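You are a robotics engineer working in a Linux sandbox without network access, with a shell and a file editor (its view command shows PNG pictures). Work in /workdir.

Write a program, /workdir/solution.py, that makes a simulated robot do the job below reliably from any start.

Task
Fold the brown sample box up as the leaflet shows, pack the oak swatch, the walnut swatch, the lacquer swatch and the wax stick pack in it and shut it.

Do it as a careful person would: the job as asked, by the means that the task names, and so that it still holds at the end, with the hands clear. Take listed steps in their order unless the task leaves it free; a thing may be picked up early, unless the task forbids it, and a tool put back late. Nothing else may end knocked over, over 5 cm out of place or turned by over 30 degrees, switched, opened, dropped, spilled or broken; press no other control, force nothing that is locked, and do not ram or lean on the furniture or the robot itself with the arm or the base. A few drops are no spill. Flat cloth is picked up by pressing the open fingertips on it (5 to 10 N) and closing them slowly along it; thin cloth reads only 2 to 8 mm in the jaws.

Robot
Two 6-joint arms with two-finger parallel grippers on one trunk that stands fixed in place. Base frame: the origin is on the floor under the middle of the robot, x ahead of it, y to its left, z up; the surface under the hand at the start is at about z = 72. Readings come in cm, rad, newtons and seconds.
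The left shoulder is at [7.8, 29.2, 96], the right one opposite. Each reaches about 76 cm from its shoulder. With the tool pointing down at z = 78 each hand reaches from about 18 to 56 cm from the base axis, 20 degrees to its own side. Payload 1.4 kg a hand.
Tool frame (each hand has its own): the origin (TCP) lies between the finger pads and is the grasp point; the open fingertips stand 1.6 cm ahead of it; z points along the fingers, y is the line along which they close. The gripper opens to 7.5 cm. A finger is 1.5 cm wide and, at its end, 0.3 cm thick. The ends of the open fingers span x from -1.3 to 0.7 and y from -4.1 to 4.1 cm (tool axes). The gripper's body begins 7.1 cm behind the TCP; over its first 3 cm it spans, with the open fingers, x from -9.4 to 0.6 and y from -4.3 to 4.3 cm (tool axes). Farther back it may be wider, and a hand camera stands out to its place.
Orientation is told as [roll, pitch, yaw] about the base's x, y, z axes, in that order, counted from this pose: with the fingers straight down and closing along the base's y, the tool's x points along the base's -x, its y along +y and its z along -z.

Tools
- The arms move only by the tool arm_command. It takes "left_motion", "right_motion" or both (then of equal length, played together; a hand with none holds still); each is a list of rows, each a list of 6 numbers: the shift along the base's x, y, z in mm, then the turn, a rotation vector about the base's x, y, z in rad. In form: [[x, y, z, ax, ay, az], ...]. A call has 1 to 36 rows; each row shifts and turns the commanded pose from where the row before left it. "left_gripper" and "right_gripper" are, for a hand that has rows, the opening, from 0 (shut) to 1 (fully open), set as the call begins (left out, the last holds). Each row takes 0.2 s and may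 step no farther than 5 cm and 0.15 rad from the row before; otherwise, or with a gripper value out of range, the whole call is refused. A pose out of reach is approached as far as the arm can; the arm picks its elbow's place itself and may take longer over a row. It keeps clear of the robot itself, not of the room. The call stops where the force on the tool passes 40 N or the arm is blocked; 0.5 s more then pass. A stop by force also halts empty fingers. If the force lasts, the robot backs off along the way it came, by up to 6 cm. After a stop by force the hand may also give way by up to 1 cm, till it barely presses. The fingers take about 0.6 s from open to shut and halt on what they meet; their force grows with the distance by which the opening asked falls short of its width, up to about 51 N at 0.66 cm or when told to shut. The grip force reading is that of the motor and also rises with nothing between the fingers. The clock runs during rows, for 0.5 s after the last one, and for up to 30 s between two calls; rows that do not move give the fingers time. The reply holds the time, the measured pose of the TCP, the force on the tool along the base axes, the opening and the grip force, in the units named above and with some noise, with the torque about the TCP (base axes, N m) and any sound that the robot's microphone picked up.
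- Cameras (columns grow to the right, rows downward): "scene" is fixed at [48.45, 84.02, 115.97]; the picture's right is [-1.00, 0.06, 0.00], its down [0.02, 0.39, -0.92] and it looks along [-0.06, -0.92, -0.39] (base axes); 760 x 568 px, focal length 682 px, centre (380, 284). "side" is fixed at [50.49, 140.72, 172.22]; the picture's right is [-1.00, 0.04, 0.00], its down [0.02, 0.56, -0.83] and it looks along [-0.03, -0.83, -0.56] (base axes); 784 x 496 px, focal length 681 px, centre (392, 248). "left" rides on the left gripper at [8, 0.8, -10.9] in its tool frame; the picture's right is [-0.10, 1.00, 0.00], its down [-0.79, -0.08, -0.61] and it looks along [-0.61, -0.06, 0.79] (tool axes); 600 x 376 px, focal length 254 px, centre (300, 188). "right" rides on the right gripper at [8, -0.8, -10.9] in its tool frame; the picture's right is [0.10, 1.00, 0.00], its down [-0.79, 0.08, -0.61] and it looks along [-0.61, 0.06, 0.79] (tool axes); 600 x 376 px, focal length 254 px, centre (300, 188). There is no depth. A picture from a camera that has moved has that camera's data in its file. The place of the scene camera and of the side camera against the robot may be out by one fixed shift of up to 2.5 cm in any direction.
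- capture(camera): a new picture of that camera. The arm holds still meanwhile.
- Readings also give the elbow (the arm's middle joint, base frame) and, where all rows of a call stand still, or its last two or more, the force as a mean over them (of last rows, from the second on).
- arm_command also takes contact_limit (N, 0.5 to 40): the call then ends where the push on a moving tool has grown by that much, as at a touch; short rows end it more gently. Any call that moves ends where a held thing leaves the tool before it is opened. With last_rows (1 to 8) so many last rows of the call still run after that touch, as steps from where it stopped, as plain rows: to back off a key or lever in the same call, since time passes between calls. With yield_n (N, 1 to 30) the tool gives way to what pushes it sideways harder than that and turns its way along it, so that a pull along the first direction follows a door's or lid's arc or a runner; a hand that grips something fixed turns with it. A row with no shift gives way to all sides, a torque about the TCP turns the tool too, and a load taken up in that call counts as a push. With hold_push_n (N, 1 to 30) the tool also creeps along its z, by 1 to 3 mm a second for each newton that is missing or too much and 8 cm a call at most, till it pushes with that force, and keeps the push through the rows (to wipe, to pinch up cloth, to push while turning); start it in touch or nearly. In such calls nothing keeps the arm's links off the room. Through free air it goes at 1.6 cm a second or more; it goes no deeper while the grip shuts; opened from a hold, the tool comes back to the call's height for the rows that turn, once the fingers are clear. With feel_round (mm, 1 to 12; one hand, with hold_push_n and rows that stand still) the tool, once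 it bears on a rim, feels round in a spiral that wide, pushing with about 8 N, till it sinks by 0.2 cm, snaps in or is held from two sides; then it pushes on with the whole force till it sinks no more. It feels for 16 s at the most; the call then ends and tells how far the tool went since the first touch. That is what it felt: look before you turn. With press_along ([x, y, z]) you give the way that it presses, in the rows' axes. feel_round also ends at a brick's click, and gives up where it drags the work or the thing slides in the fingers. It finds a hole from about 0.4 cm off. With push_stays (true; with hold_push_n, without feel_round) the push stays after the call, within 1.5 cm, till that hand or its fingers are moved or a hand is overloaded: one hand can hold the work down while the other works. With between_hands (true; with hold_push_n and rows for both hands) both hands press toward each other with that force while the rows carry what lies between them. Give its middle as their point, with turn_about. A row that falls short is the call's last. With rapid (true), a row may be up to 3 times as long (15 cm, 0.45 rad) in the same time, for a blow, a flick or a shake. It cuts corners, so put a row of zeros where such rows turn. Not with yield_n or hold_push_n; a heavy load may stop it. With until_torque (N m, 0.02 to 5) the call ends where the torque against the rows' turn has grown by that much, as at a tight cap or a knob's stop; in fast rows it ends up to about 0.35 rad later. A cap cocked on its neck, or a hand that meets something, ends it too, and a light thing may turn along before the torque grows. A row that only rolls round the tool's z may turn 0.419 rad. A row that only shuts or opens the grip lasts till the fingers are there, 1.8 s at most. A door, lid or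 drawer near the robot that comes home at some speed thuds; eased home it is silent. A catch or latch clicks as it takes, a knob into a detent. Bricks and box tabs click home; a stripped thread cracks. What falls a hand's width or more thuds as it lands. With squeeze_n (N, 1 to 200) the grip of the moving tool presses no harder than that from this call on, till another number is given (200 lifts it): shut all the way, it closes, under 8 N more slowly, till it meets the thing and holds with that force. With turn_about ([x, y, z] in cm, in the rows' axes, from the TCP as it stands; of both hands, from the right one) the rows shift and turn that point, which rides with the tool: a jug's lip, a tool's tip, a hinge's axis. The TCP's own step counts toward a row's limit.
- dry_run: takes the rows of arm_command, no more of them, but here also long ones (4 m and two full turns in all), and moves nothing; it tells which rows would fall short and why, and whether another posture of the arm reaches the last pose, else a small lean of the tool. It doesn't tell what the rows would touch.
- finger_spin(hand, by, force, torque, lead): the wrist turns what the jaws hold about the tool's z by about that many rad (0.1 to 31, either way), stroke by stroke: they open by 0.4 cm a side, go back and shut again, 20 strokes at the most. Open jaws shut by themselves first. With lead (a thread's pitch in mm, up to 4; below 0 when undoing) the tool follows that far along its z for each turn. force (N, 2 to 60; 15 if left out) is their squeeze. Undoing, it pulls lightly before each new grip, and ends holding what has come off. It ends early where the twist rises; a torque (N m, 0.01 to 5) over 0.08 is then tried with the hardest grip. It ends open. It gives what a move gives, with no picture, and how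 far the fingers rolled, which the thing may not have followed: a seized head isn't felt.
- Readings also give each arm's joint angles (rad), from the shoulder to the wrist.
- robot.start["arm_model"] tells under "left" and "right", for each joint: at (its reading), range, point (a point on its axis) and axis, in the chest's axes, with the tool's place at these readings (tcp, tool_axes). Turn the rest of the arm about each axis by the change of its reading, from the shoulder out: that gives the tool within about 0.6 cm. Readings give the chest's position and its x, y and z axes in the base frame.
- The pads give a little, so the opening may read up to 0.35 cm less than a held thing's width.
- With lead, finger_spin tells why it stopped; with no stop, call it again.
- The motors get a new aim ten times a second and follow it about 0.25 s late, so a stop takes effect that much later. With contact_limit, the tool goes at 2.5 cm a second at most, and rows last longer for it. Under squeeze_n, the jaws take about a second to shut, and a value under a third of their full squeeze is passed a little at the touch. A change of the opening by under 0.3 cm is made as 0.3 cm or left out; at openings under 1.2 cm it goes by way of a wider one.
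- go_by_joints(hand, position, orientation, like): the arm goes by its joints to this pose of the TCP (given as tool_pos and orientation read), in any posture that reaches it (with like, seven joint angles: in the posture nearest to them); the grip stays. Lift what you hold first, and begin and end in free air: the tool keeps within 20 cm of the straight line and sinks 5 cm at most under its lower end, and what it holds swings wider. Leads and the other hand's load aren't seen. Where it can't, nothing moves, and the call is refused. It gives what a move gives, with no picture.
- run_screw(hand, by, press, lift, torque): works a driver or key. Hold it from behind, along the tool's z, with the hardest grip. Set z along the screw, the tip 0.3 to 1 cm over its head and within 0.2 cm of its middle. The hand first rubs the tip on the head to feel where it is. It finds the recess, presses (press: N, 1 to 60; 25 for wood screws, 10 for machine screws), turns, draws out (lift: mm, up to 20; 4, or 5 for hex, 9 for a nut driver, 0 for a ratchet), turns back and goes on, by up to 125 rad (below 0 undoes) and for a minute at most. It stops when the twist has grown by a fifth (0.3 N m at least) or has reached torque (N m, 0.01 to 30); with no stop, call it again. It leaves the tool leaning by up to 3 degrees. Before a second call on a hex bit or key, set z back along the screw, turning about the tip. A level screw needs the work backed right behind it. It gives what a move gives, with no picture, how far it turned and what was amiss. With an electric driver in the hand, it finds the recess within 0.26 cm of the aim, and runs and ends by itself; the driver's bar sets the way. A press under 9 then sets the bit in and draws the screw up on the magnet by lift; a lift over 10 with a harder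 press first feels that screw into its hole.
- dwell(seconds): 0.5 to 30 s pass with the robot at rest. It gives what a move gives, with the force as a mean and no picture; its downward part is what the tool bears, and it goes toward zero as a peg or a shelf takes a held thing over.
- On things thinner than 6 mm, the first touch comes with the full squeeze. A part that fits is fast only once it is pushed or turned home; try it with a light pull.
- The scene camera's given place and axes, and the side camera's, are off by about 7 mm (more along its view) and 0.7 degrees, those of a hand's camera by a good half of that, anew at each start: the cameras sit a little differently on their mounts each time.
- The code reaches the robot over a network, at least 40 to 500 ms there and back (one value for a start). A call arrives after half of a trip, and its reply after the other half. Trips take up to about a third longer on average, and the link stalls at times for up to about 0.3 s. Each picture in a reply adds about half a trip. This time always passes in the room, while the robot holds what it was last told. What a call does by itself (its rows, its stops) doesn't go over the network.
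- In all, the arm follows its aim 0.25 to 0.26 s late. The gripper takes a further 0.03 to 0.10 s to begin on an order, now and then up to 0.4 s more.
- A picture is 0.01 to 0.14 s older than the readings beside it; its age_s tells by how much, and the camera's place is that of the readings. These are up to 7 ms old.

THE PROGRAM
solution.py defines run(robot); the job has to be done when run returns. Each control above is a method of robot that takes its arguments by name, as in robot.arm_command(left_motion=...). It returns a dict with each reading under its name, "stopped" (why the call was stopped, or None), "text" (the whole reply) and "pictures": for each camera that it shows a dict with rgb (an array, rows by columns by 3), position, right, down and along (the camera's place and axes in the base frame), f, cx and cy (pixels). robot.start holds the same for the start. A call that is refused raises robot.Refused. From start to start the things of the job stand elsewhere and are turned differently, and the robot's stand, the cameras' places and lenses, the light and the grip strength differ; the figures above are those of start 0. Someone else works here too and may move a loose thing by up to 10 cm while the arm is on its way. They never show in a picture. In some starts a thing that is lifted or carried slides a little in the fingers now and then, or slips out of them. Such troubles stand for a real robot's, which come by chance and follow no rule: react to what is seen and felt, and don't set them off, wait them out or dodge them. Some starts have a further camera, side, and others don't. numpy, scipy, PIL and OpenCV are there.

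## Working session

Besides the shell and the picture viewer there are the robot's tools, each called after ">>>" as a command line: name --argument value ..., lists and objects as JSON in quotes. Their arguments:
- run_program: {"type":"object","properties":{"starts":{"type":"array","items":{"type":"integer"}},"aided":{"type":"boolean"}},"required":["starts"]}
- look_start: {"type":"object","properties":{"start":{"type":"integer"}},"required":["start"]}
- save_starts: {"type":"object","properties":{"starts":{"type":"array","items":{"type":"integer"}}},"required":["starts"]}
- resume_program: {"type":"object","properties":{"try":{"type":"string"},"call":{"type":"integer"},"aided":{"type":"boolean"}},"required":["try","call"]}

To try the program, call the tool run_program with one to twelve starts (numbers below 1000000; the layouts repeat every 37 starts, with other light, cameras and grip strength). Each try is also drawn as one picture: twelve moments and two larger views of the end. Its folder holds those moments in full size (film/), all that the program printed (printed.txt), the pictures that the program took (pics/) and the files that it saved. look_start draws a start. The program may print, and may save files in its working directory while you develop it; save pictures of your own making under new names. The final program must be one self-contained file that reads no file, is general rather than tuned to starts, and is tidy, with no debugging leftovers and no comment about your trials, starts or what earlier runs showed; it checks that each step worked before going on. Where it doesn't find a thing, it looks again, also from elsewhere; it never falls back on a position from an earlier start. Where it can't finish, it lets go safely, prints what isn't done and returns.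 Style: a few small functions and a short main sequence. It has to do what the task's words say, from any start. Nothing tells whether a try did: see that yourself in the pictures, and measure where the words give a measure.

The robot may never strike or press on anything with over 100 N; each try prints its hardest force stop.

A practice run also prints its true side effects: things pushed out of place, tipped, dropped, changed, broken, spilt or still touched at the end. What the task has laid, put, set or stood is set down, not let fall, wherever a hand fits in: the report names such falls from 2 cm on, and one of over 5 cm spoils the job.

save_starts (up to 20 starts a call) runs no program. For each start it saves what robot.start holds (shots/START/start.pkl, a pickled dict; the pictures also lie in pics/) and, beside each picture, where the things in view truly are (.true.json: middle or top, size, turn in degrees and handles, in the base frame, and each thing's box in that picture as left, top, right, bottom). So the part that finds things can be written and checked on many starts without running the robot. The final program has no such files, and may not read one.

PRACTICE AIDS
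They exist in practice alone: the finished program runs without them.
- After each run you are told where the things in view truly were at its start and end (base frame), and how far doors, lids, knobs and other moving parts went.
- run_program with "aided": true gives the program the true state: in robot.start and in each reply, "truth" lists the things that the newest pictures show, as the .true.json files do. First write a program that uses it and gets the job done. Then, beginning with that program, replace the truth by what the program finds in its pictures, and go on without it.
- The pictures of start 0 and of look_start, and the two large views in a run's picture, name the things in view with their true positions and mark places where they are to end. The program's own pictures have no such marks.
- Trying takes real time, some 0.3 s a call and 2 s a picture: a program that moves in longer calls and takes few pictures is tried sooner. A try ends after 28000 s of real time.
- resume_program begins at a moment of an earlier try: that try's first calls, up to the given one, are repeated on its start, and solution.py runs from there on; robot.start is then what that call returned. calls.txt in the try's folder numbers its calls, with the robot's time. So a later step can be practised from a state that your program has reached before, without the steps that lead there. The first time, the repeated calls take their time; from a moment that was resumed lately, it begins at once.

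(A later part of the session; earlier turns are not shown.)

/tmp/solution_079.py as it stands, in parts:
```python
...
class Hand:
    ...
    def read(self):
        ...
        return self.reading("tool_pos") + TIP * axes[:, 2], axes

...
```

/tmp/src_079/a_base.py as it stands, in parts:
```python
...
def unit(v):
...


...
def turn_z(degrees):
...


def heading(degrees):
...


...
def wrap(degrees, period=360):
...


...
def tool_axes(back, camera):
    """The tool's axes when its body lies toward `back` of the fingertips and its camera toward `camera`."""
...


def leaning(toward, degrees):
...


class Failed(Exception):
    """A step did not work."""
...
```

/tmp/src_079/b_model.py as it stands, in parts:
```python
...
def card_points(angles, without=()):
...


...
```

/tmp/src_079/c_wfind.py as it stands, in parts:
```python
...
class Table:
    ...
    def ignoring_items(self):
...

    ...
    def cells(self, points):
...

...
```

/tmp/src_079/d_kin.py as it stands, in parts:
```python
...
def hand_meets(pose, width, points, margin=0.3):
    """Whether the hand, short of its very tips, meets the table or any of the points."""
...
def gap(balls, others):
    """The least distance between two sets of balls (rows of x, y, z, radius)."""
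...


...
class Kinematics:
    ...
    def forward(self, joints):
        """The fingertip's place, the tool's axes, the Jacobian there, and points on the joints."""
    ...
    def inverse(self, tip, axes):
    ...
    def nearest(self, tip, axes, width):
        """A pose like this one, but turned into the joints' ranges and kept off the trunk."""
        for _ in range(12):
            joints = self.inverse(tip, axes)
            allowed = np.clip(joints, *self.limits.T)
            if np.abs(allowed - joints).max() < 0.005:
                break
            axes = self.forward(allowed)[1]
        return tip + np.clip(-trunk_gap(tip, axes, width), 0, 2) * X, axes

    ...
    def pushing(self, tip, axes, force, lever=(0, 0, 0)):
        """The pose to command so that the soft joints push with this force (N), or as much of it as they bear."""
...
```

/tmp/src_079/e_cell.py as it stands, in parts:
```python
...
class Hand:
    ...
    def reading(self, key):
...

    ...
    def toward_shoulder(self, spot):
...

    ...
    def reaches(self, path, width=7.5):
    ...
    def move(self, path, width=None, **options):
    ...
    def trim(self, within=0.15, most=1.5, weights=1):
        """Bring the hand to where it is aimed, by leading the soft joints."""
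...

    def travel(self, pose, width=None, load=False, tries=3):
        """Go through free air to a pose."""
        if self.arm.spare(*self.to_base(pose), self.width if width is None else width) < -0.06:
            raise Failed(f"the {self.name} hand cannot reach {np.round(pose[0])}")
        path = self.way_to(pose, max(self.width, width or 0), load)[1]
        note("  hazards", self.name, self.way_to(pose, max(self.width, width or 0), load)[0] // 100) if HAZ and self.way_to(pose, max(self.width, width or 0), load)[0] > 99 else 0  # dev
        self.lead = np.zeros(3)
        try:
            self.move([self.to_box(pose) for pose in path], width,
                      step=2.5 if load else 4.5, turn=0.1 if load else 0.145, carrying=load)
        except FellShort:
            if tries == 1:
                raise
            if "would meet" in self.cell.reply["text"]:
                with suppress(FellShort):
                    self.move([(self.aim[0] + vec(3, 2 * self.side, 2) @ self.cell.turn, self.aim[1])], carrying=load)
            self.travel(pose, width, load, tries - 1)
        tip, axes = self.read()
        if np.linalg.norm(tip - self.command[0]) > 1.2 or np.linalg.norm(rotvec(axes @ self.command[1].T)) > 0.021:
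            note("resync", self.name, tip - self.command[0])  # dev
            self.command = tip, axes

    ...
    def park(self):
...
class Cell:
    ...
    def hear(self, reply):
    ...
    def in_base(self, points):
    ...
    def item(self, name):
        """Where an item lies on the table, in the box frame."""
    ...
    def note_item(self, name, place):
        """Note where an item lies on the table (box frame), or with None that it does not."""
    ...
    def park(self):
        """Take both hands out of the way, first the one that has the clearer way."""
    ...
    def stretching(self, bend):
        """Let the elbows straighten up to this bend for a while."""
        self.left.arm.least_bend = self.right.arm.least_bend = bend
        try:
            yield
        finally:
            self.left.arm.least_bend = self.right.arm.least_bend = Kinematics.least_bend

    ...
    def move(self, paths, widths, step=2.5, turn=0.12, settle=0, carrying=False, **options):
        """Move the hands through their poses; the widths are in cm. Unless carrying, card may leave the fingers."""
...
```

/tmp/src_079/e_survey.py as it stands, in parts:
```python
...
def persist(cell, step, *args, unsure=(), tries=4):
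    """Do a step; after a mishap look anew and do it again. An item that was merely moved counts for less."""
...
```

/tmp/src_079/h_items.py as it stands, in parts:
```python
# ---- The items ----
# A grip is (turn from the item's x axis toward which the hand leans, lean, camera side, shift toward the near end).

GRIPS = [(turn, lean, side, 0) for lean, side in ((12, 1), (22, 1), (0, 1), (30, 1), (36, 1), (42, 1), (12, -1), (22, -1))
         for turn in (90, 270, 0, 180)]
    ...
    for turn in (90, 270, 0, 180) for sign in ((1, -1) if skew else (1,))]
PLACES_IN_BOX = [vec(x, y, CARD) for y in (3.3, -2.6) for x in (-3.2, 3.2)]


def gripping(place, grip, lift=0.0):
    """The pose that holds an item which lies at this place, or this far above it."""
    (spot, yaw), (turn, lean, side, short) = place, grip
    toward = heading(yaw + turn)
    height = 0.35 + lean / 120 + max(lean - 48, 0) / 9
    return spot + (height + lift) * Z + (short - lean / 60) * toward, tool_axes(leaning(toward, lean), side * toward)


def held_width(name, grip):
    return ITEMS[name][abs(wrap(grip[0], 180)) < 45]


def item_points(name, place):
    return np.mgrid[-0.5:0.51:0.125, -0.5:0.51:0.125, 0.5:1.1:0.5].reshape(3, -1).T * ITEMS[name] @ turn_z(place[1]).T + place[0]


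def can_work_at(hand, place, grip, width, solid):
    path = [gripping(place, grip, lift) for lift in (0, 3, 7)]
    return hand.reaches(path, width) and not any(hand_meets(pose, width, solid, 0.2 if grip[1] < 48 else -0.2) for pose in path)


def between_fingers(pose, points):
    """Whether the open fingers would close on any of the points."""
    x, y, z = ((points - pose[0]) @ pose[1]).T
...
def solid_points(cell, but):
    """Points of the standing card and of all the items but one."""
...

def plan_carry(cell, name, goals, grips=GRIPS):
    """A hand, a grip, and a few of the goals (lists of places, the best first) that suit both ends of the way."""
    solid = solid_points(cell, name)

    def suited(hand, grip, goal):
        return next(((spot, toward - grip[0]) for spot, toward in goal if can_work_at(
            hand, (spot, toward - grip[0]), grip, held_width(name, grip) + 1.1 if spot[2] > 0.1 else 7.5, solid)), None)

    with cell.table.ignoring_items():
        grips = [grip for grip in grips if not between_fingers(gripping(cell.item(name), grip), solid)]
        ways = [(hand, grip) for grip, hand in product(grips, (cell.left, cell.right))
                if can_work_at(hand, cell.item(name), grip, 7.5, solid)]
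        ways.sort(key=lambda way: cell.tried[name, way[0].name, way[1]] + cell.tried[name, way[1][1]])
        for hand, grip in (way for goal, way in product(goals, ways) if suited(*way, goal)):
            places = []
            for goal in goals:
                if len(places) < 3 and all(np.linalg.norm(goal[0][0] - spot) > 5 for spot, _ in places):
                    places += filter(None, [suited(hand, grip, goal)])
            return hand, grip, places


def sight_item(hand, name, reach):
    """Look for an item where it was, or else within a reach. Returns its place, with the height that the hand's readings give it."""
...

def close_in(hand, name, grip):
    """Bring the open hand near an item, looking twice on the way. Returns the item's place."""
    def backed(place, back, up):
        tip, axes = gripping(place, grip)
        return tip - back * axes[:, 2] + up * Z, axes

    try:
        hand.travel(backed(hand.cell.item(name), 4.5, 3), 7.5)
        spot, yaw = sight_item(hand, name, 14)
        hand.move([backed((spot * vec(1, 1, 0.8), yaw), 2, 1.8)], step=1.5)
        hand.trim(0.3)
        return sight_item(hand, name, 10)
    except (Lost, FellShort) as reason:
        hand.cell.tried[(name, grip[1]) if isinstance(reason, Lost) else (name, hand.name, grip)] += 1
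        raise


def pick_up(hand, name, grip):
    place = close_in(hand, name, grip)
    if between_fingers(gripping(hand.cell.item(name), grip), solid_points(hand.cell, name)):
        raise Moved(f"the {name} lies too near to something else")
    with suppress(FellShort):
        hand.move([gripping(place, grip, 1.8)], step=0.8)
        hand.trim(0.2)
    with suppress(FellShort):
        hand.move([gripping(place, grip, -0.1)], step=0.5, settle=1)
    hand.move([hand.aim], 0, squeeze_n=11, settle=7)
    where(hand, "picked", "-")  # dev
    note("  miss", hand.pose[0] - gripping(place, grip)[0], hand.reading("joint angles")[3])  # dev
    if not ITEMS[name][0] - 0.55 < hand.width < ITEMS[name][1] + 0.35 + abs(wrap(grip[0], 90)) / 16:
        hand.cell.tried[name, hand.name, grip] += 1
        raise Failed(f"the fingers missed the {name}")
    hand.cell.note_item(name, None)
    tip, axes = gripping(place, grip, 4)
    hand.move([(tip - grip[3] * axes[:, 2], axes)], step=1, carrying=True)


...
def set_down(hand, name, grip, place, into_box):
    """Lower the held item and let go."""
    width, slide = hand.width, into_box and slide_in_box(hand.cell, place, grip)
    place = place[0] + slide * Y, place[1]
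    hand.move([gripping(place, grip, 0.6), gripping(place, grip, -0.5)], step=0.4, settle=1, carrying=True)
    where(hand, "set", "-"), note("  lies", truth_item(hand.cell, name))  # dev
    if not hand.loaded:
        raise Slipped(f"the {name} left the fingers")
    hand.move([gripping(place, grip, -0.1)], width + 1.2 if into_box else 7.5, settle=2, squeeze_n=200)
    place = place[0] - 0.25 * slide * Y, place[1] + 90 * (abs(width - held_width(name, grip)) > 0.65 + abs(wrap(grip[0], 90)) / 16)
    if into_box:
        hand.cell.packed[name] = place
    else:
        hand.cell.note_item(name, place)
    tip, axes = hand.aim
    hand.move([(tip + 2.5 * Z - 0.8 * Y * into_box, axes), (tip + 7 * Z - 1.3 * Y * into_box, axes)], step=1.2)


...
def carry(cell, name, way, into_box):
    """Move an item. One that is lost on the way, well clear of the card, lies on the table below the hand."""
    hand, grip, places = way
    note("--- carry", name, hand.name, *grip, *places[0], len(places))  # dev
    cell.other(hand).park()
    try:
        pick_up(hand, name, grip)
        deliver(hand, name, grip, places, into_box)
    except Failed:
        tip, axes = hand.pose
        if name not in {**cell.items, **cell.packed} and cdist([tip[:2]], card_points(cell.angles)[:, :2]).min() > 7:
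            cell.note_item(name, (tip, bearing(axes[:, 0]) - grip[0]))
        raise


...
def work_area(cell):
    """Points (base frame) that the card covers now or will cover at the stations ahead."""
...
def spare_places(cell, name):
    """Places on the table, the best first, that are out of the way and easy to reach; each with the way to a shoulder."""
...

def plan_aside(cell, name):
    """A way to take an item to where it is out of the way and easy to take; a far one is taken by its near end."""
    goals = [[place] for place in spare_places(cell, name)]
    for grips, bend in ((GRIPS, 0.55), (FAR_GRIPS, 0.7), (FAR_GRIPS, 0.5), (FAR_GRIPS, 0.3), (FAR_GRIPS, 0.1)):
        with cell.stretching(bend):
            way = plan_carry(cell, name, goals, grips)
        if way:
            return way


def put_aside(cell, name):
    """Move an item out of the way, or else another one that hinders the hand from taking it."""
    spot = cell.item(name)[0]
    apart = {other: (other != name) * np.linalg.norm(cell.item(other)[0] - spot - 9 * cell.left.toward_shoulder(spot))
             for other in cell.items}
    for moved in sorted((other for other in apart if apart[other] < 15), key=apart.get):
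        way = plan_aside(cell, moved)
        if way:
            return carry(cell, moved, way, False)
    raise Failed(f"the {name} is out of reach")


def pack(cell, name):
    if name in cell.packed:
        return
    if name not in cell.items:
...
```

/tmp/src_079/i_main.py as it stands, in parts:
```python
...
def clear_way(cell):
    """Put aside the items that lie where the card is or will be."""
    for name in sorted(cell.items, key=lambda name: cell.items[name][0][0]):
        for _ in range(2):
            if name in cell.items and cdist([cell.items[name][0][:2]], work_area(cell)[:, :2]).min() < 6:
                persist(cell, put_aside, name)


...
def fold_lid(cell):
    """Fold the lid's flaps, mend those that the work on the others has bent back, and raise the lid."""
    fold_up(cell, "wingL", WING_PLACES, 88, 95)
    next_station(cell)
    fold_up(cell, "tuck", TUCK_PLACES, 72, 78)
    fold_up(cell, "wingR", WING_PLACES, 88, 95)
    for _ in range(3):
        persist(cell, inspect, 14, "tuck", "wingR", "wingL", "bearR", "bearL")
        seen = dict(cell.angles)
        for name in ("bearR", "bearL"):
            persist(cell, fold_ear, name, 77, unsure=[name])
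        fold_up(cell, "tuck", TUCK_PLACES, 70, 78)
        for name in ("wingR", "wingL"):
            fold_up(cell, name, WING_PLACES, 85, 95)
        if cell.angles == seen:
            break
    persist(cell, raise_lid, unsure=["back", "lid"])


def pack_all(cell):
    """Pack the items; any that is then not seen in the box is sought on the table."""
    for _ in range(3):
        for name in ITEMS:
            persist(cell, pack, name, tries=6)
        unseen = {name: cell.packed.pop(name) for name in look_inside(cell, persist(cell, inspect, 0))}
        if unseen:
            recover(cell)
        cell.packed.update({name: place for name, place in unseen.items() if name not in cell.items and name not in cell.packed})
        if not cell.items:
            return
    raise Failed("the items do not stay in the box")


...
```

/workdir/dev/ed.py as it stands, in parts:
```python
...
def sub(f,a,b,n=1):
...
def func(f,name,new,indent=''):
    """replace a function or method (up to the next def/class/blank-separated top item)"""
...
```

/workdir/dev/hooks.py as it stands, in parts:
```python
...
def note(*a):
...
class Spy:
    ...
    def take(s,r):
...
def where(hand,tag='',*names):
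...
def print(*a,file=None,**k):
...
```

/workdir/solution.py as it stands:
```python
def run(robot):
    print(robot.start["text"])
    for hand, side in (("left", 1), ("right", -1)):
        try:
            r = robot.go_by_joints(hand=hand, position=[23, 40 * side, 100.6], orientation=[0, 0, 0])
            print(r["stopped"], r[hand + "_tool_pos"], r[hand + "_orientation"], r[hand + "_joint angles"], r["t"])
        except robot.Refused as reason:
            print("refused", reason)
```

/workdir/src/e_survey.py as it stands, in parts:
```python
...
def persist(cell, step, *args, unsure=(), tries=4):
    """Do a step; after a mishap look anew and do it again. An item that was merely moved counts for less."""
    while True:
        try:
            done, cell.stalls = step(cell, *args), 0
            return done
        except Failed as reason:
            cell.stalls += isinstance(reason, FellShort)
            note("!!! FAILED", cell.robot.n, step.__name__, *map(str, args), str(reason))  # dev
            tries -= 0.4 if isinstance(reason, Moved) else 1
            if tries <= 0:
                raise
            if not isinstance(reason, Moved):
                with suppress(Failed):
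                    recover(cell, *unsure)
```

```bash
cd /workdir; cp /tmp/solution_079.py solution.py; python3 - <<'E'
import glob,re,collections
R=collections.defaultdict(collections.Counter)
for f in sorted(glob.glob('runs/07[0-7]*/log.txt')+glob.glob('runs/06[5-9]*/log.txt')):
    t=open(f).read()
    for b in t.split('--- ')[1:]:
        m=re.match(r'carry ([a-z ]+) (left|right) (-?\d+) (\d+) (-?1)',b)
        if not m: continue
        fail=re.search(r'FAILED \d+ \w+ (?:[a-z]+ swatch|wax stick pack) (.*)',b)
        k='ok' if '  lies' in b else re.sub(r'[a-z]+ swatch|wax stick pack|\d+|left|right','',fail[1])[:28] if fail else 'other'
        R[int(m[4])][k]+=1
for l in sorted(R): print(l,dict(R[l]))
E
grep -n "stretching\|least_bend\|FAR_GRIPS\|grip\[3\]\|short" src/*.py | cut -c1-150; sed -n 1,80p dev/fake.py
```

```text
12 {'other': 42, 'stopped in row  ( hand): the': 4, 'the  cannot be brought into ': 1, 'the  was moved': 9, 'the  is not where it was': 6, 'ok': 27, 'the fingers missed the ': 1}
22 {'other': 29, 'stopped in row  ( hand): the': 2, 'the  is not where it was': 2, 'the  was moved': 3, 'ok': 15}
30 {'the  was moved': 6, 'other': 21, 'stopped in row  ( hand): the': 2, 'ok': 14, 'the  is not where it was': 1}
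36 {'other': 11, 'ok': 8, 'stopped in row  ( hand): the': 1, 'the  is not where it was': 1}
42 {'the  was moved': 3, 'other': 5, 'ok': 5, 'the  is not where it was': 1}
46 {'the fingers missed the ': 1, 'the  was moved': 6, 'other': 9, 'ok': 1}
48 {'other': 3, 'the  was moved': 1}
51 {'other': 8, 'the  is out of reach': 1}
53 {'other': 4, 'the  was moved': 4, 'the fingers missed the ': 8, 'the  is not where it was': 3, 'a pose was out of reach': 1, 'ok': 3}
src/d_kin.py:22:    """Whether the hand, short of its very tips, meets the table or any of the points."""
src/d_kin.py:49:    least_bend = 0.55
src/d_kin.py:97:        return np.min([np.minimum(joints - low, high - joints).min(-1), (joints[..., 2] - self.least_bend) / 4,
src/e_cell.py:192:        """Follow poses that lead away from the work; where the arm falls short, go on farther from the trunk."""
src/e_cell.py:332:    def stretching(self, bend):
src/e_cell.py:334:        self.left.arm.least_bend = self.right.arm.least_bend = bend
src/e_cell.py:338:            self.left.arm.least_bend = self.right.arm.least_bend = Kinematics.least_bend
src/f_fold.py:348:    """Lay a raised flap far over, so that it springs back to upright; the hand falls short of the goal by a little."""
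src/g_lid.py:125:    """Press the lid home. If it stops short, its tuck flap has landed on something; eased, that springs to the front wall."""
src/h_items.py:6:FAR_GRIPS = [(turn + sign * skew, lean, 1, short) for lean, skew, short in (
src/h_items.py:14:    (spot, yaw), (turn, lean, side, short) = place, grip
src/h_items.py:17:    return spot + (height + lift) * Z + (short - lean / 60) * toward, tool_axes(leaning(toward, lean), side * toward)
src/h_items.py:118:    hand.move([(tip - grip[3] * axes[:, 2], axes)], step=1, carrying=True)
src/h_items.py:218:    for grips, bend in ((GRIPS, 0.55), (FAR_GRIPS, 0.7), (FAR_GRIPS, 0.5), (FAR_GRIPS, 0.3), (FAR_GRIPS, 0.1)):
src/h_items.py:219:        with cell.stretching(bend):
# offline dry test: a robot that goes exactly where it is told; looks do nothing.  fake.py xN.py start [x y yaw]
import sys,os,time
exec(open('/workdir/dev/dbg.py').read())
os.makedirs('/tmp/fake/'+sys.argv[2],exist_ok=True); os.chdir('/tmp/fake/'+sys.argv[2])
exec(open('/workdir/dev/hooks.py').read()); exec(open('/workdir/'+sys.argv[1]).read()); BLOB=None
if os.environ.get('CP'):
    import base64,zlib; BLOB=base64.b64encode(zlib.compress(open('/workdir/'+os.environ['CP'],'rb').read()))
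S,T=load(int(sys.argv[2])); S['truth']=list(T.values())
if len(sys.argv)>3:
    b=T['brown sample box']; b['centre'][:2]=map(float,sys.argv[3:5]); b['yaw']=float(sys.argv[5])
class Fake:
    Refused=KeyboardInterrupt; held=4.5
    def __init__(s): s.start=S; s.r={k:v for k,v in (pickle.load(open('/workdir/'+os.environ['CP'],'rb'))['reply'] if os.environ.get('CP') else S).items() if k not in('pictures','truth')}; s.r['text']=''; s.r['stopped']=None; s.cell=None
    def arm_command(s,**kw):
        r=dict(s.r)
        for h in HANDS:
            if h+'_motion' in kw:
                p,A=readpose(r,h)
                for row in kw[h+'_motion']:
                    assert np.linalg.norm(row[:3])<=50 and np.linalg.norm(row[3:])<=.15,row
                    p=p+np.array(row[:3])/10; A=rot(row[3:])@A
                r[h+'_tool_pos']=p; r[h+'_orientation']=Rotation.from_matrix(A@DOWN).as_euler('xyz')
                K=Kinematics(S,h)
                if K.spare(p+TIP*A[:,2],A,2)<-.1: note('UNREACH',h,p)
                if h+'_gripper' in kw: r[h+'_gripper_width']=max(7.5*kw[h+'_gripper'],s.held if kw.get('squeeze_n')==11 else 1.5 if kw.get('squeeze_n')==14 else 4.5 if kw.get('squeeze_n',200)==21 else 0.2)
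                if h+'_gripper' in kw: r[h+'_grasp_force']=10. if kw[h+'_gripper']==0 else 0.
        s.r=r; return r
    def dwell(s,**kw): return dict(s.r,text='click' if kw['seconds']==4 else '')
    def capture(s,**kw): return s.r
Hand.look=lambda self,slid=0,**u: None
Hand.view=lambda self: None
def overview(cell,rounds): return []
def locate_box(cell,views,*a):
    if not os.environ.get('CP') and not cell.items: truebox(cell)
    return []
def locate_items(cell,views):
    return locate_items2(cell,views) or True
def locate_items2(cell,views):
    if not cell.items and not cell.packed:
        for n in ITEMS: cell.items[n]=vec(*TRUTH[n]['centre'][:2],72),TRUTH[n]['yaw']
def measure(self,*a):
    st=int(sys.argv[2]); self.free,self.clear=pickle.load(open('/workdir/dev/tables.pkl','rb'))[st]; self.fixed=np.clip(6*(1.5-self.clear),0,28)
Table.measure=measure
def look_inside(cell,view): return list(ITEMS) if cell.angles['lid']>80 else []
def sight_item(hand,name,reach): return hand.cell.item(name)
def pick_up(hand,name,grip,f=pick_up):
    Fake.held=held_width(name,grip); return f(hand,name,grip)
where=lambda *a: None
Hand.touch=lambda self,pose,height=0: self.move([pose])
_n=note
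note=lambda *a: None if isinstance(a[0],str) and a[0] in('  trim','TXT','  felt','  miss') else _n(*a)
t=time.time(); run(Fake()); print(open('log.txt').read()); print('%.1fs'%(time.time()-t))
```

```bash
cd /workdir; grep -n "def card_points" -B2 -A8 src/b_model.py; grep -n "PANEL_POINTS\|def .*grid\|mgrid\|arange" src/b_model.py; python3 - <<'E'
exec(open('/workdir/dev/ed.py').read())
# kinematics and hand
sub('d_kin.py','''        """A pose like this one, but turned into the joints' ranges and kept off the trunk."""
        for _ in range(12):
            joints = self.inverse(tip, axes)
            allowed = np.clip(joints, *self.limits.T)
            if np.abs(allowed - joints).max() < 0.005:
                break
            axes = self.forward(allowed)[1]
''','''        """A pose like this one, but turned into the joints' ranges, short of a straight elbow and off the trunk."""
        for _ in range(24):
            joints = self.inverse(tip, axes)
            allowed = np.clip(joints, *self.limits.T)
            if joints[2] < 0.45:
                tip = tip + 0.25 * unit((self.points[0] - tip) * vec(1, 1, 0))
            elif np.abs(allowed - joints).max() > 0.005:
                axes = self.forward(allowed)[1]
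            else:
                break
''')
sub('e_cell.py','''    def travel(self, pose, width=None, load=False, tries=3):
        """Go through free air to a pose."""
''','''    def bend_elbow(self):
        """Bring the arm back, by its joints, from a stretch in which its elbow may have passed the straight line."""
        tip, axes = self.read()
        tip, axes = self.arm.nearest(tip + 3 * unit(self.arm.points[0] - tip) + Z, axes, self.width)
        with suppress(self.cell.robot.Refused):
            self.cell.hear(self.cell.robot.go_by_joints(
                hand=self.name, position=(tip - TIP * axes[:, 2]).tolist(), like=np.insert(self.arm.inverse(tip, axes), 2, 0).tolist(),
                orientation=Rotation.from_matrix(axes @ DOWN).as_euler("xyz").tolist()))
            self.command = tip, axes
        note("  bent elbow", self.cell.robot.n, self.reading("joint angles"), self.read()[0] - tip)  # dev

    def travel(self, pose, width=None, load=False, tries=3):
        """Go through free air to a pose."""
        if self.reading("joint angles")[3] < 0.3:
            self.bend_elbow()
''')
# items
sub('h_items.py','camera side, shift toward the near end).\n','camera side).\n# A touch is (lean, its swing from the way to the shoulder, turn of the camera, shift from the item\'s middle toward the shoulder).\n')
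s=open('/workdir/src/h_items.py').read()
a,b=s.index('GRIPS = [(turn, lean, side, 0)'),s.index('PLACES_IN_BOX =')
s=s[:a]+'''GRIPS = [(turn, lean, side) for lean, side in ((12, 1), (22, 1), (0, 1), (30, 1), (36, 1), (42, 1), (12, -1), (22, -1))
         for turn in (90, 270, 0, 180)]
TOUCHES = [(lean, swing, turn, short) for lean, short in ((20, 0), (35, 0), (48, 0), (58, 0), (62, 0.7), (66, 1.3), (69, 1.8))
           for swing in (0, 25, -25) for turn in (0, 90, -90)]
'''+s[b:]
open('/workdir/src/h_items.py','w').write(s)
func('h_items.py','gripping','''def gripping(place, grip, lift=0.0):
    """The pose that holds an item which lies at this place, or this far above it."""
    (spot, yaw), (turn, lean, side) = place, grip
    toward = heading(yaw + turn)
    return spot + (0.35 + lean / 120 + lift) * Z - lean / 60 * toward, tool_axes(leaning(toward, lean), side * toward)


def touching(hand, spot, touch, lift=0.0):
    """The pose that rests the shut fingertips on an item which lies at this spot, or this far above it."""
    lean, swing, turn, short = touch
    toward = turn_z(swing) @ hand.toward_shoulder(spot)
    return spot + (2 + lift) * Z + short * hand.toward_shoulder(spot), tool_axes(leaning(toward, lean), turn_z(turn) @ toward)


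def backed(pose, back, up):
    return pose[0] - back * pose[1][:, 2] + up * Z, pose[1]


def in_sight(hand, pose, spot, solid):
    """Whether the hand's camera, at this pose, sees an item at the spot past the solid points."""
    eye = pose[0] + pose[1] @ (hand.mount[0] - TIP * Z)
    return cdist(np.linspace(eye, spot + 1.5 * Z, 24), solid).min(initial=9) > 0.8
''')
sub('h_items.py','not any(hand_meets(pose, width, solid, 0.2 if grip[1] < 48 else -0.2) for pose in path)','not any(hand_meets(pose, width, solid, 0.2) for pose in path)')
func('h_items.py','plan_carry','''def ways_to_take(cell, name, solid):
    """The hands and grips that can take an item, those not tried yet first; none once two tries have failed where it lies."""
    place = cell.item(name)
    grips = [grip for grip in GRIPS if cell.tried[name] < 2 and not between_fingers(gripping(place, grip), solid)]
    with cell.stretching(0.7):
        ways = [(hand, grip) for grip, hand in product(grips, (cell.left, cell.right)) if can_work_at(hand, place, grip, 7.5, solid)
                and in_sight(hand, backed(gripping(place, grip), 2, 1.8), place[0], solid)]
    return sorted(ways, key=lambda way: cell.tried[name, way[0].name, way[1]] + cell.tried[name, way[1][1]])


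def plan_carry(cell, name, goals):
    """A hand, a grip, and a few of the goals (lists of places, the best first) that suit both ends of the way."""
    solid = solid_points(cell, name)

    def suited(hand, grip, goal):
        return next(((spot, toward - grip[0]) for spot, toward in goal if can_work_at(
            hand, (spot, toward - grip[0]), grip, held_width(name, grip) + 1.1 if spot[2] > 0.1 else 7.5, solid)), None)

    with cell.table.ignoring_items():
        for hand, grip in (way for goal, way in product(goals, ways_to_take(cell, name, solid)) if suited(*way, goal)):
            places = []
            for goal in goals:
                if len(places) < 3 and all(np.linalg.norm(goal[0][0] - spot) > 5 for spot, _ in places):
                    places += filter(None, [suited(hand, grip, goal)])
            return hand, grip, places
''')
func('h_items.py','close_in','''def close_in(hand, name, grip):
    """Bring the open hand near an item, looking twice on the way. Returns the item's place."""
    try:
        hand.travel(backed(gripping(hand.cell.item(name), grip), 4.5, 3), 7.5)
        spot, yaw = sight_item(hand, name, 14)
        hand.move([backed(gripping((spot * vec(1, 1, 0.8), yaw), grip), 2, 1.8)], step=1.5)
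        hand.trim(0.3)
        return sight_item(hand, name, 10)
    except (Lost, FellShort) as reason:
        hand.cell.tried[(name, grip[1]) if isinstance(reason, Lost) else (name, hand.name, grip)] += 1
        raise
''')
sub('h_items.py',' + 0.35 + abs(wrap(grip[0], 90)) / 16:',' + 0.35:')
sub('h_items.py','''    tip, axes = gripping(place, grip, 4)
    hand.move([(tip - grip[3] * axes[:, 2], axes)], step=1, carrying=True)''','''    hand.cell.tried[name] = 0
    hand.move([gripping(place, grip, 4)], step=1, carrying=True)''')
sub('h_items.py','> 0.65 + abs(wrap(grip[0], 90)) / 16)','> 0.65)')
sub('h_items.py','    return ITEMS[name][abs(wrap(grip[0], 180)) < 45]','    return ITEMS[name][grip[0] % 180 == 0]')
sub('h_items.py','''    except Failed:
        tip, axes = hand.pose
        if name not in {**cell.items, **cell.packed} and cdist(''','''    except Failed as reason:
        tip, axes = hand.pose
        if name in cell.items:
            cell.tried[name] += 0.4 if isinstance(reason, Moved) else 1
        elif name not in cell.packed and cdist(''')
func('h_items.py','plan_aside','''def sliding_ends(cell, name):
    """Spots to which an item can slide in a straight line over the table, first those where it is easiest to take."""
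    spot, area, ends = cell.item(name)[0], work_area(cell)[:, :2], []
    others = np.array([99 * X] + [cell.item(other)[0] for other in cell.items if other != name])
    card = card_points(cell.angles)[::3, :2]
    for toward, length in product(range(0, 360, 15), (5, 8, 12, 16, 21)):
        line = np.linspace(spot, spot + length * heading(toward), 12)
        points, apart = cell.in_base(line), cdist(line, others).min(1)
        free = cell.table.free[cell.table.cells(points)]
        room = np.min([free - 3.5, apart - 6.5, cdist(line[:, :2], card).min(1) - 4], 0)
        if room[-1] > 0 and room.min() > min(room[0], 0) - 0.5:
            reach = min(np.linalg.norm((points[-1] - hand.arm.points[0])[:2]) for hand in (cell.left, cell.right))
            lacks = vec(11, 11, 9, 6) - vec(cdist(points[-1:, :2], area).min(), cell.table.clear[cell.table.cells(points[-1])],
                                           apart[-1], free[-1])
            ends.append((max(reach - 54, 0) + np.maximum(lacks, 0).sum() + 0.15 * length, line[-1]))
    return [end for _, end in sorted(ends, key=lambda way: way[0])]


def plan_draw(cell, name):
    """A hand, a touch and the end of a way along which it can draw an item."""
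    spot, solid = cell.item(name)[0], solid_points(cell, name)

    def clear(hand, path):
        return (hand.reaches(path, 0) and not any(hand_meets(pose, 0, solid, 0.7) for pose in path)
                and gap(hand.room(path, 0), np.pad(np.r_[solid, [99 * Z]], ((0, 0), (0, 1)))) > 0.5)

    for bend in (0.75, 0.55):
        with cell.table.ignoring_items(), cell.stretching(bend):
            ways = [(hand, touch) for touch, hand in product(TOUCHES, (cell.left, cell.right))
                    for pose in [touching(hand, spot, touch)]
                    if clear(hand, [pose, backed(pose, 2.5, 4)]) and in_sight(hand, backed(pose, 2.5, 4), spot, solid)]
            for end, (hand, touch) in product(sliding_ends(cell, name)[:25], ways[:12]):
                if clear(hand, [touching(hand, point, touch) for point in np.linspace(spot, end, 5)[1:]]):
                    return hand, touch, end


def draw(hand, name, touch, end):
    """Press the shut fingertips lightly on an item, slide it to a spot, and look where it has got to."""
    cell = hand.cell
    note("--- draw", name, hand.name, *touch, cell.items[name][0], cell.in_base(end))  # dev
    cell.other(hand).park()
    hand.travel(backed(touching(hand, cell.item(name)[0], touch), 2.5, 4), 0)
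    spot, yaw = sight_item(hand, name, 14)
    hand.move([touching(hand, spot, touch, 1.5)], step=1)
    hand.trim(0.3)
    path = [touching(hand, point, touch) for point in np.linspace(spot, end + spot[2] * Z, 8)]
    hand.move([hand.pushing(path[0], -6 * Z)], step=1, settle=1)
    where(hand, "on top", "-"), note("  aim", path[0][0], TRUTH.get(name, {}).get("centre"))  # dev
    hand.move([hand.pushing(pose, -6 * Z) for pose in path], step=0.8, settle=1)
    where(hand, "drawn", "-"), note("  aim", path[-1][0], TRUTH.get(name, {}).get("centre"), TRUTH.get(name, {}).get("yaw"))  # dev
    cell.note_item(name, (end, yaw))
    cell.tried[name] = 0
    hand.move([backed(path[-1], 0, 1.5), backed(path[-1], 2.5, 4)], step=1.5, settle=1)
    with suppress(Moved):
        sight_item(hand, name, 22)
''')
func('h_items.py','put_aside','''def put_aside(cell, name):
    """Carry or draw an item to where it is out of the way and easy to take, or else another one that hinders that."""
    spot = cell.item(name)[0]
    apart = {other: (other != name) * np.linalg.norm(cell.item(other)[0] - spot - 9 * cell.left.toward_shoulder(spot))
             for other in cell.items}
    for moved in sorted((other for other in apart if apart[other] < 15), key=apart.get):
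        way = plan_carry(cell, moved, [[place] for place in spare_places(cell, moved)])
        if way:
            return carry(cell, moved, way, False)
        way = plan_draw(cell, moved)
        if way:
            return draw(way[0], moved, *way[1:])
    cell.tried[name] = 0
    raise Failed(f"the {name} is out of reach")
''')
sub('i_main.py','persist(cell, pack, name, tries=6)','persist(cell, pack, name, tries=7)')
sub('i_main.py','''        for _ in range(2):
            if name in cell.items and cdist''','''        for _ in range(3):
            if name in cell.items and cdist''')
sub('e_cell.py','"""Let the elbows straighten up to this bend for a while."""','"""Plan for a while with elbows that straighten up to this bend."""')
E
dev/strip /tmp/s.py; cat dev/dry
```

```text
90-
91-
92:def card_points(angles, without=()):
93-    frames = panel_frames(angles)
94-    return np.concatenate([GRID[name] @ frames[name][0].T + frames[name][1] for name in NAMES if name not in without])
95-
96-
97-def card_depths(frames, eye, points):
98-    """For each panel, where the rays from the eye through the points meet it (1 is at the point)."""
99-    depths = np.full((len(NAMES), len(points)), np.inf)
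100-    for i, name in enumerate(NAMES):
83:def make_grid():
85:    grid = np.mgrid[-13.3:13.4:0.7, -17.8:30.6:0.7, CARD / 2:CARD].reshape(3, -1).T
129:    own = RIM_PANEL[None] == np.arange(len(NAMES))[:, None]
135:    return RIM_PANEL[both], np.r_[outer[rim], middle[flutes]], along[both], across[both], np.arange(len(both)) >= rim.sum()
2564 lines; longest 135
#!/bin/bash
# dry xN.py starts... : offline dry tests, summary
cd /workdir; f=$1; shift; export OMP_NUM_THREADS=1 OPENBLAS_NUM_THREADS=1
printf '%s\n' "$@" | xargs -P 2 -I{} sh -c "timeout 200 python3 dev/fake.py dev/$f {} > /tmp/fake/out{}.txt 2>&1"
for s in "$@"; do o=/tmp/fake/out$s.txt; echo "$s $(grep FINISHED $o) carry $(grep -c -e '--- carry' $o) steer $(grep -c -e '--- steer' $o) haz $(grep -c hazards $o) unr $(grep -c UNREACH $o) $(tail -1 $o) | $(grep -e '--- arrange' $o | cut -d' ' -f3 | tr '\n' ' ') | $(grep FAILED $o | head -1 | cut -c5-110)"; done
```

```bash
cd /workdir; cat > dev/x22.py <<'E'
def job(robot):
    cell=Cell(robot)
    persist(cell,survey,tries=2)
    reach=lambda n:min(np.linalg.norm((cell.items[n][0]-h.arm.points[0])[:2]) for h in (cell.left,cell.right))
    for name in sorted(cell.items,key=reach,reverse=True)[:2]:
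        cell.tried[name]=2
        for k in range(3):
            persist(cell,put_aside,name,tries=5)
            if reach(name)<60: break
    cell.park(); note('FINISHED')
E
dev/dry x22.py 3 4 5 8 12 35; grep -h -e "--- \|Error\|hazards" /tmp/fake/out{3,4,5,8,12,35}.txt | cut -c1-150
```

```text
3  carry 0 steer 0 haz 0 unr 0 0.2s |  | 
4  carry 0 steer 0 haz 0 unr 0 0.1s |  | 
5  carry 0 steer 0 haz 0 unr 0 0.2s |  | 
8  carry 0 steer 0 haz 0 unr 0 0.1s |  | 
12  carry 0 steer 0 haz 0 unr 0 0.2s |  | 
35  carry 0 steer 0 haz 0 unr 0 0.2s |  | 
TypeError: draw() takes from 2 to 3 positional arguments but 4 were given
TypeError: draw() takes from 2 to 3 positional arguments but 4 were given
TypeError: draw() takes from 2 to 3 positional arguments but 4 were given
TypeError: draw() takes from 2 to 3 positional arguments but 4 were given
TypeError: draw() takes from 2 to 3 positional arguments but 4 were given
TypeError: draw() takes from 2 to 3 positional arguments but 4 were given
```

```bash
cd /workdir; ls; ls dev src; grep -n "draw" src/*.py | head -40
```

```text
__pycache__
cp.pkl
dev
pics
runs
shots
solution.py
src
start0
dev:
brief
calls
cands.py
common.py
cp
dbg.py
dry
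e1.py
e10.py
e11.py
e2.py
e3.py
e4.py
e5.py
e6.py
e7.py
e8.py
e9.py
ed.py
evl.py
evl2.py
evl3.py
fake.py
fake_old.py
far.py
feas.py
first.py
flexdata.py
flexfit.py
go
hooks.py
ins.py
ins2.py
kin.py
lac.py
laccmp.py
lag.py
last
lib0.py
lib1.py
lib2.py
log
looks.py
map.py
map2.py
map3.py
map4.py
maps.py
mk
mk2
mktables.py
mm.py
mont.py
moved.py
near.py
oor.py
outl.py
part
pin.py
pinch2.py
pinch3.py
pinch4.py
pinches
pix.py
sheet.py
sights.py
spare.py
strip
surv.py
surv2.py
surv3.py
tables.pkl
tl.py
top.py
top2.py
x1.py
x10.py
x11.py
x12.py
x13.py
x14.py
x15.py
x16.py
x17.py
x18.py
x19.py
x2.py
x20.py
x21.py
x22.py
x3.py
x4.py
x5.py
x6.py
x7.py
x8.py
x9.py

src:
a_base.py
b_model.py
c_view.py
c_wfind.py
d_kin.py
e_cell.py
e_survey.py
f_fold.py
g_lid.py
h_items.py
i_main.py
src/e_cell.py:204:    def withdraw(self, path, **options):
src/e_cell.py:214:            self.withdraw([(tip, axes), (tip - distance * axes[:, 2], axes)])
src/e_survey.py:94:    """Put down what the hands hold, open them and draw them back from whatever they touch."""
src/f_fold.py:261:    hand.withdraw([hand.aim], width=3, settle=1)
src/f_fold.py:297:    hand.withdraw(flap.grips(np.linspace(most, max(resting(most) + 6, start), 5), *how), turn=0.09)
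src/f_fold.py:466:    """The inner wall, held by its faces, draws the front wall up and lets it down again."""
src/f_fold.py:546:    """Squeeze the double wall and stroke down it, which draws the inner wall down."""
src/g_lid.py:7:    """A wing, held lightly by its faces so that it can pivot there, draws the lid and the back wall up."""
src/h_items.py:253:def plan_draw(cell, name):
src/h_items.py:254:    """A hand, a touch and the end of a way along which it can draw an item."""
src/h_items.py:271:def draw(hand, name, touch, end):
src/h_items.py:274:    note("--- draw", name, hand.name, *touch, cell.items[name][0], cell.in_base(end))  # dev
src/h_items.py:284:    where(hand, "drawn", "-"), note("  aim", path[-1][0], TRUTH.get(name, {}).get("centre"), TRUTH.get(name, {}).get("yaw"))  # dev
src/h_items.py:293:    """Carry or draw an item to where it is out of the way and easy to take, or else another one that hinders that."""
src/h_items.py:301:        way = plan_draw(cell, moved)
src/h_items.py:303:            return draw(way[0], moved, *way[1:])
```

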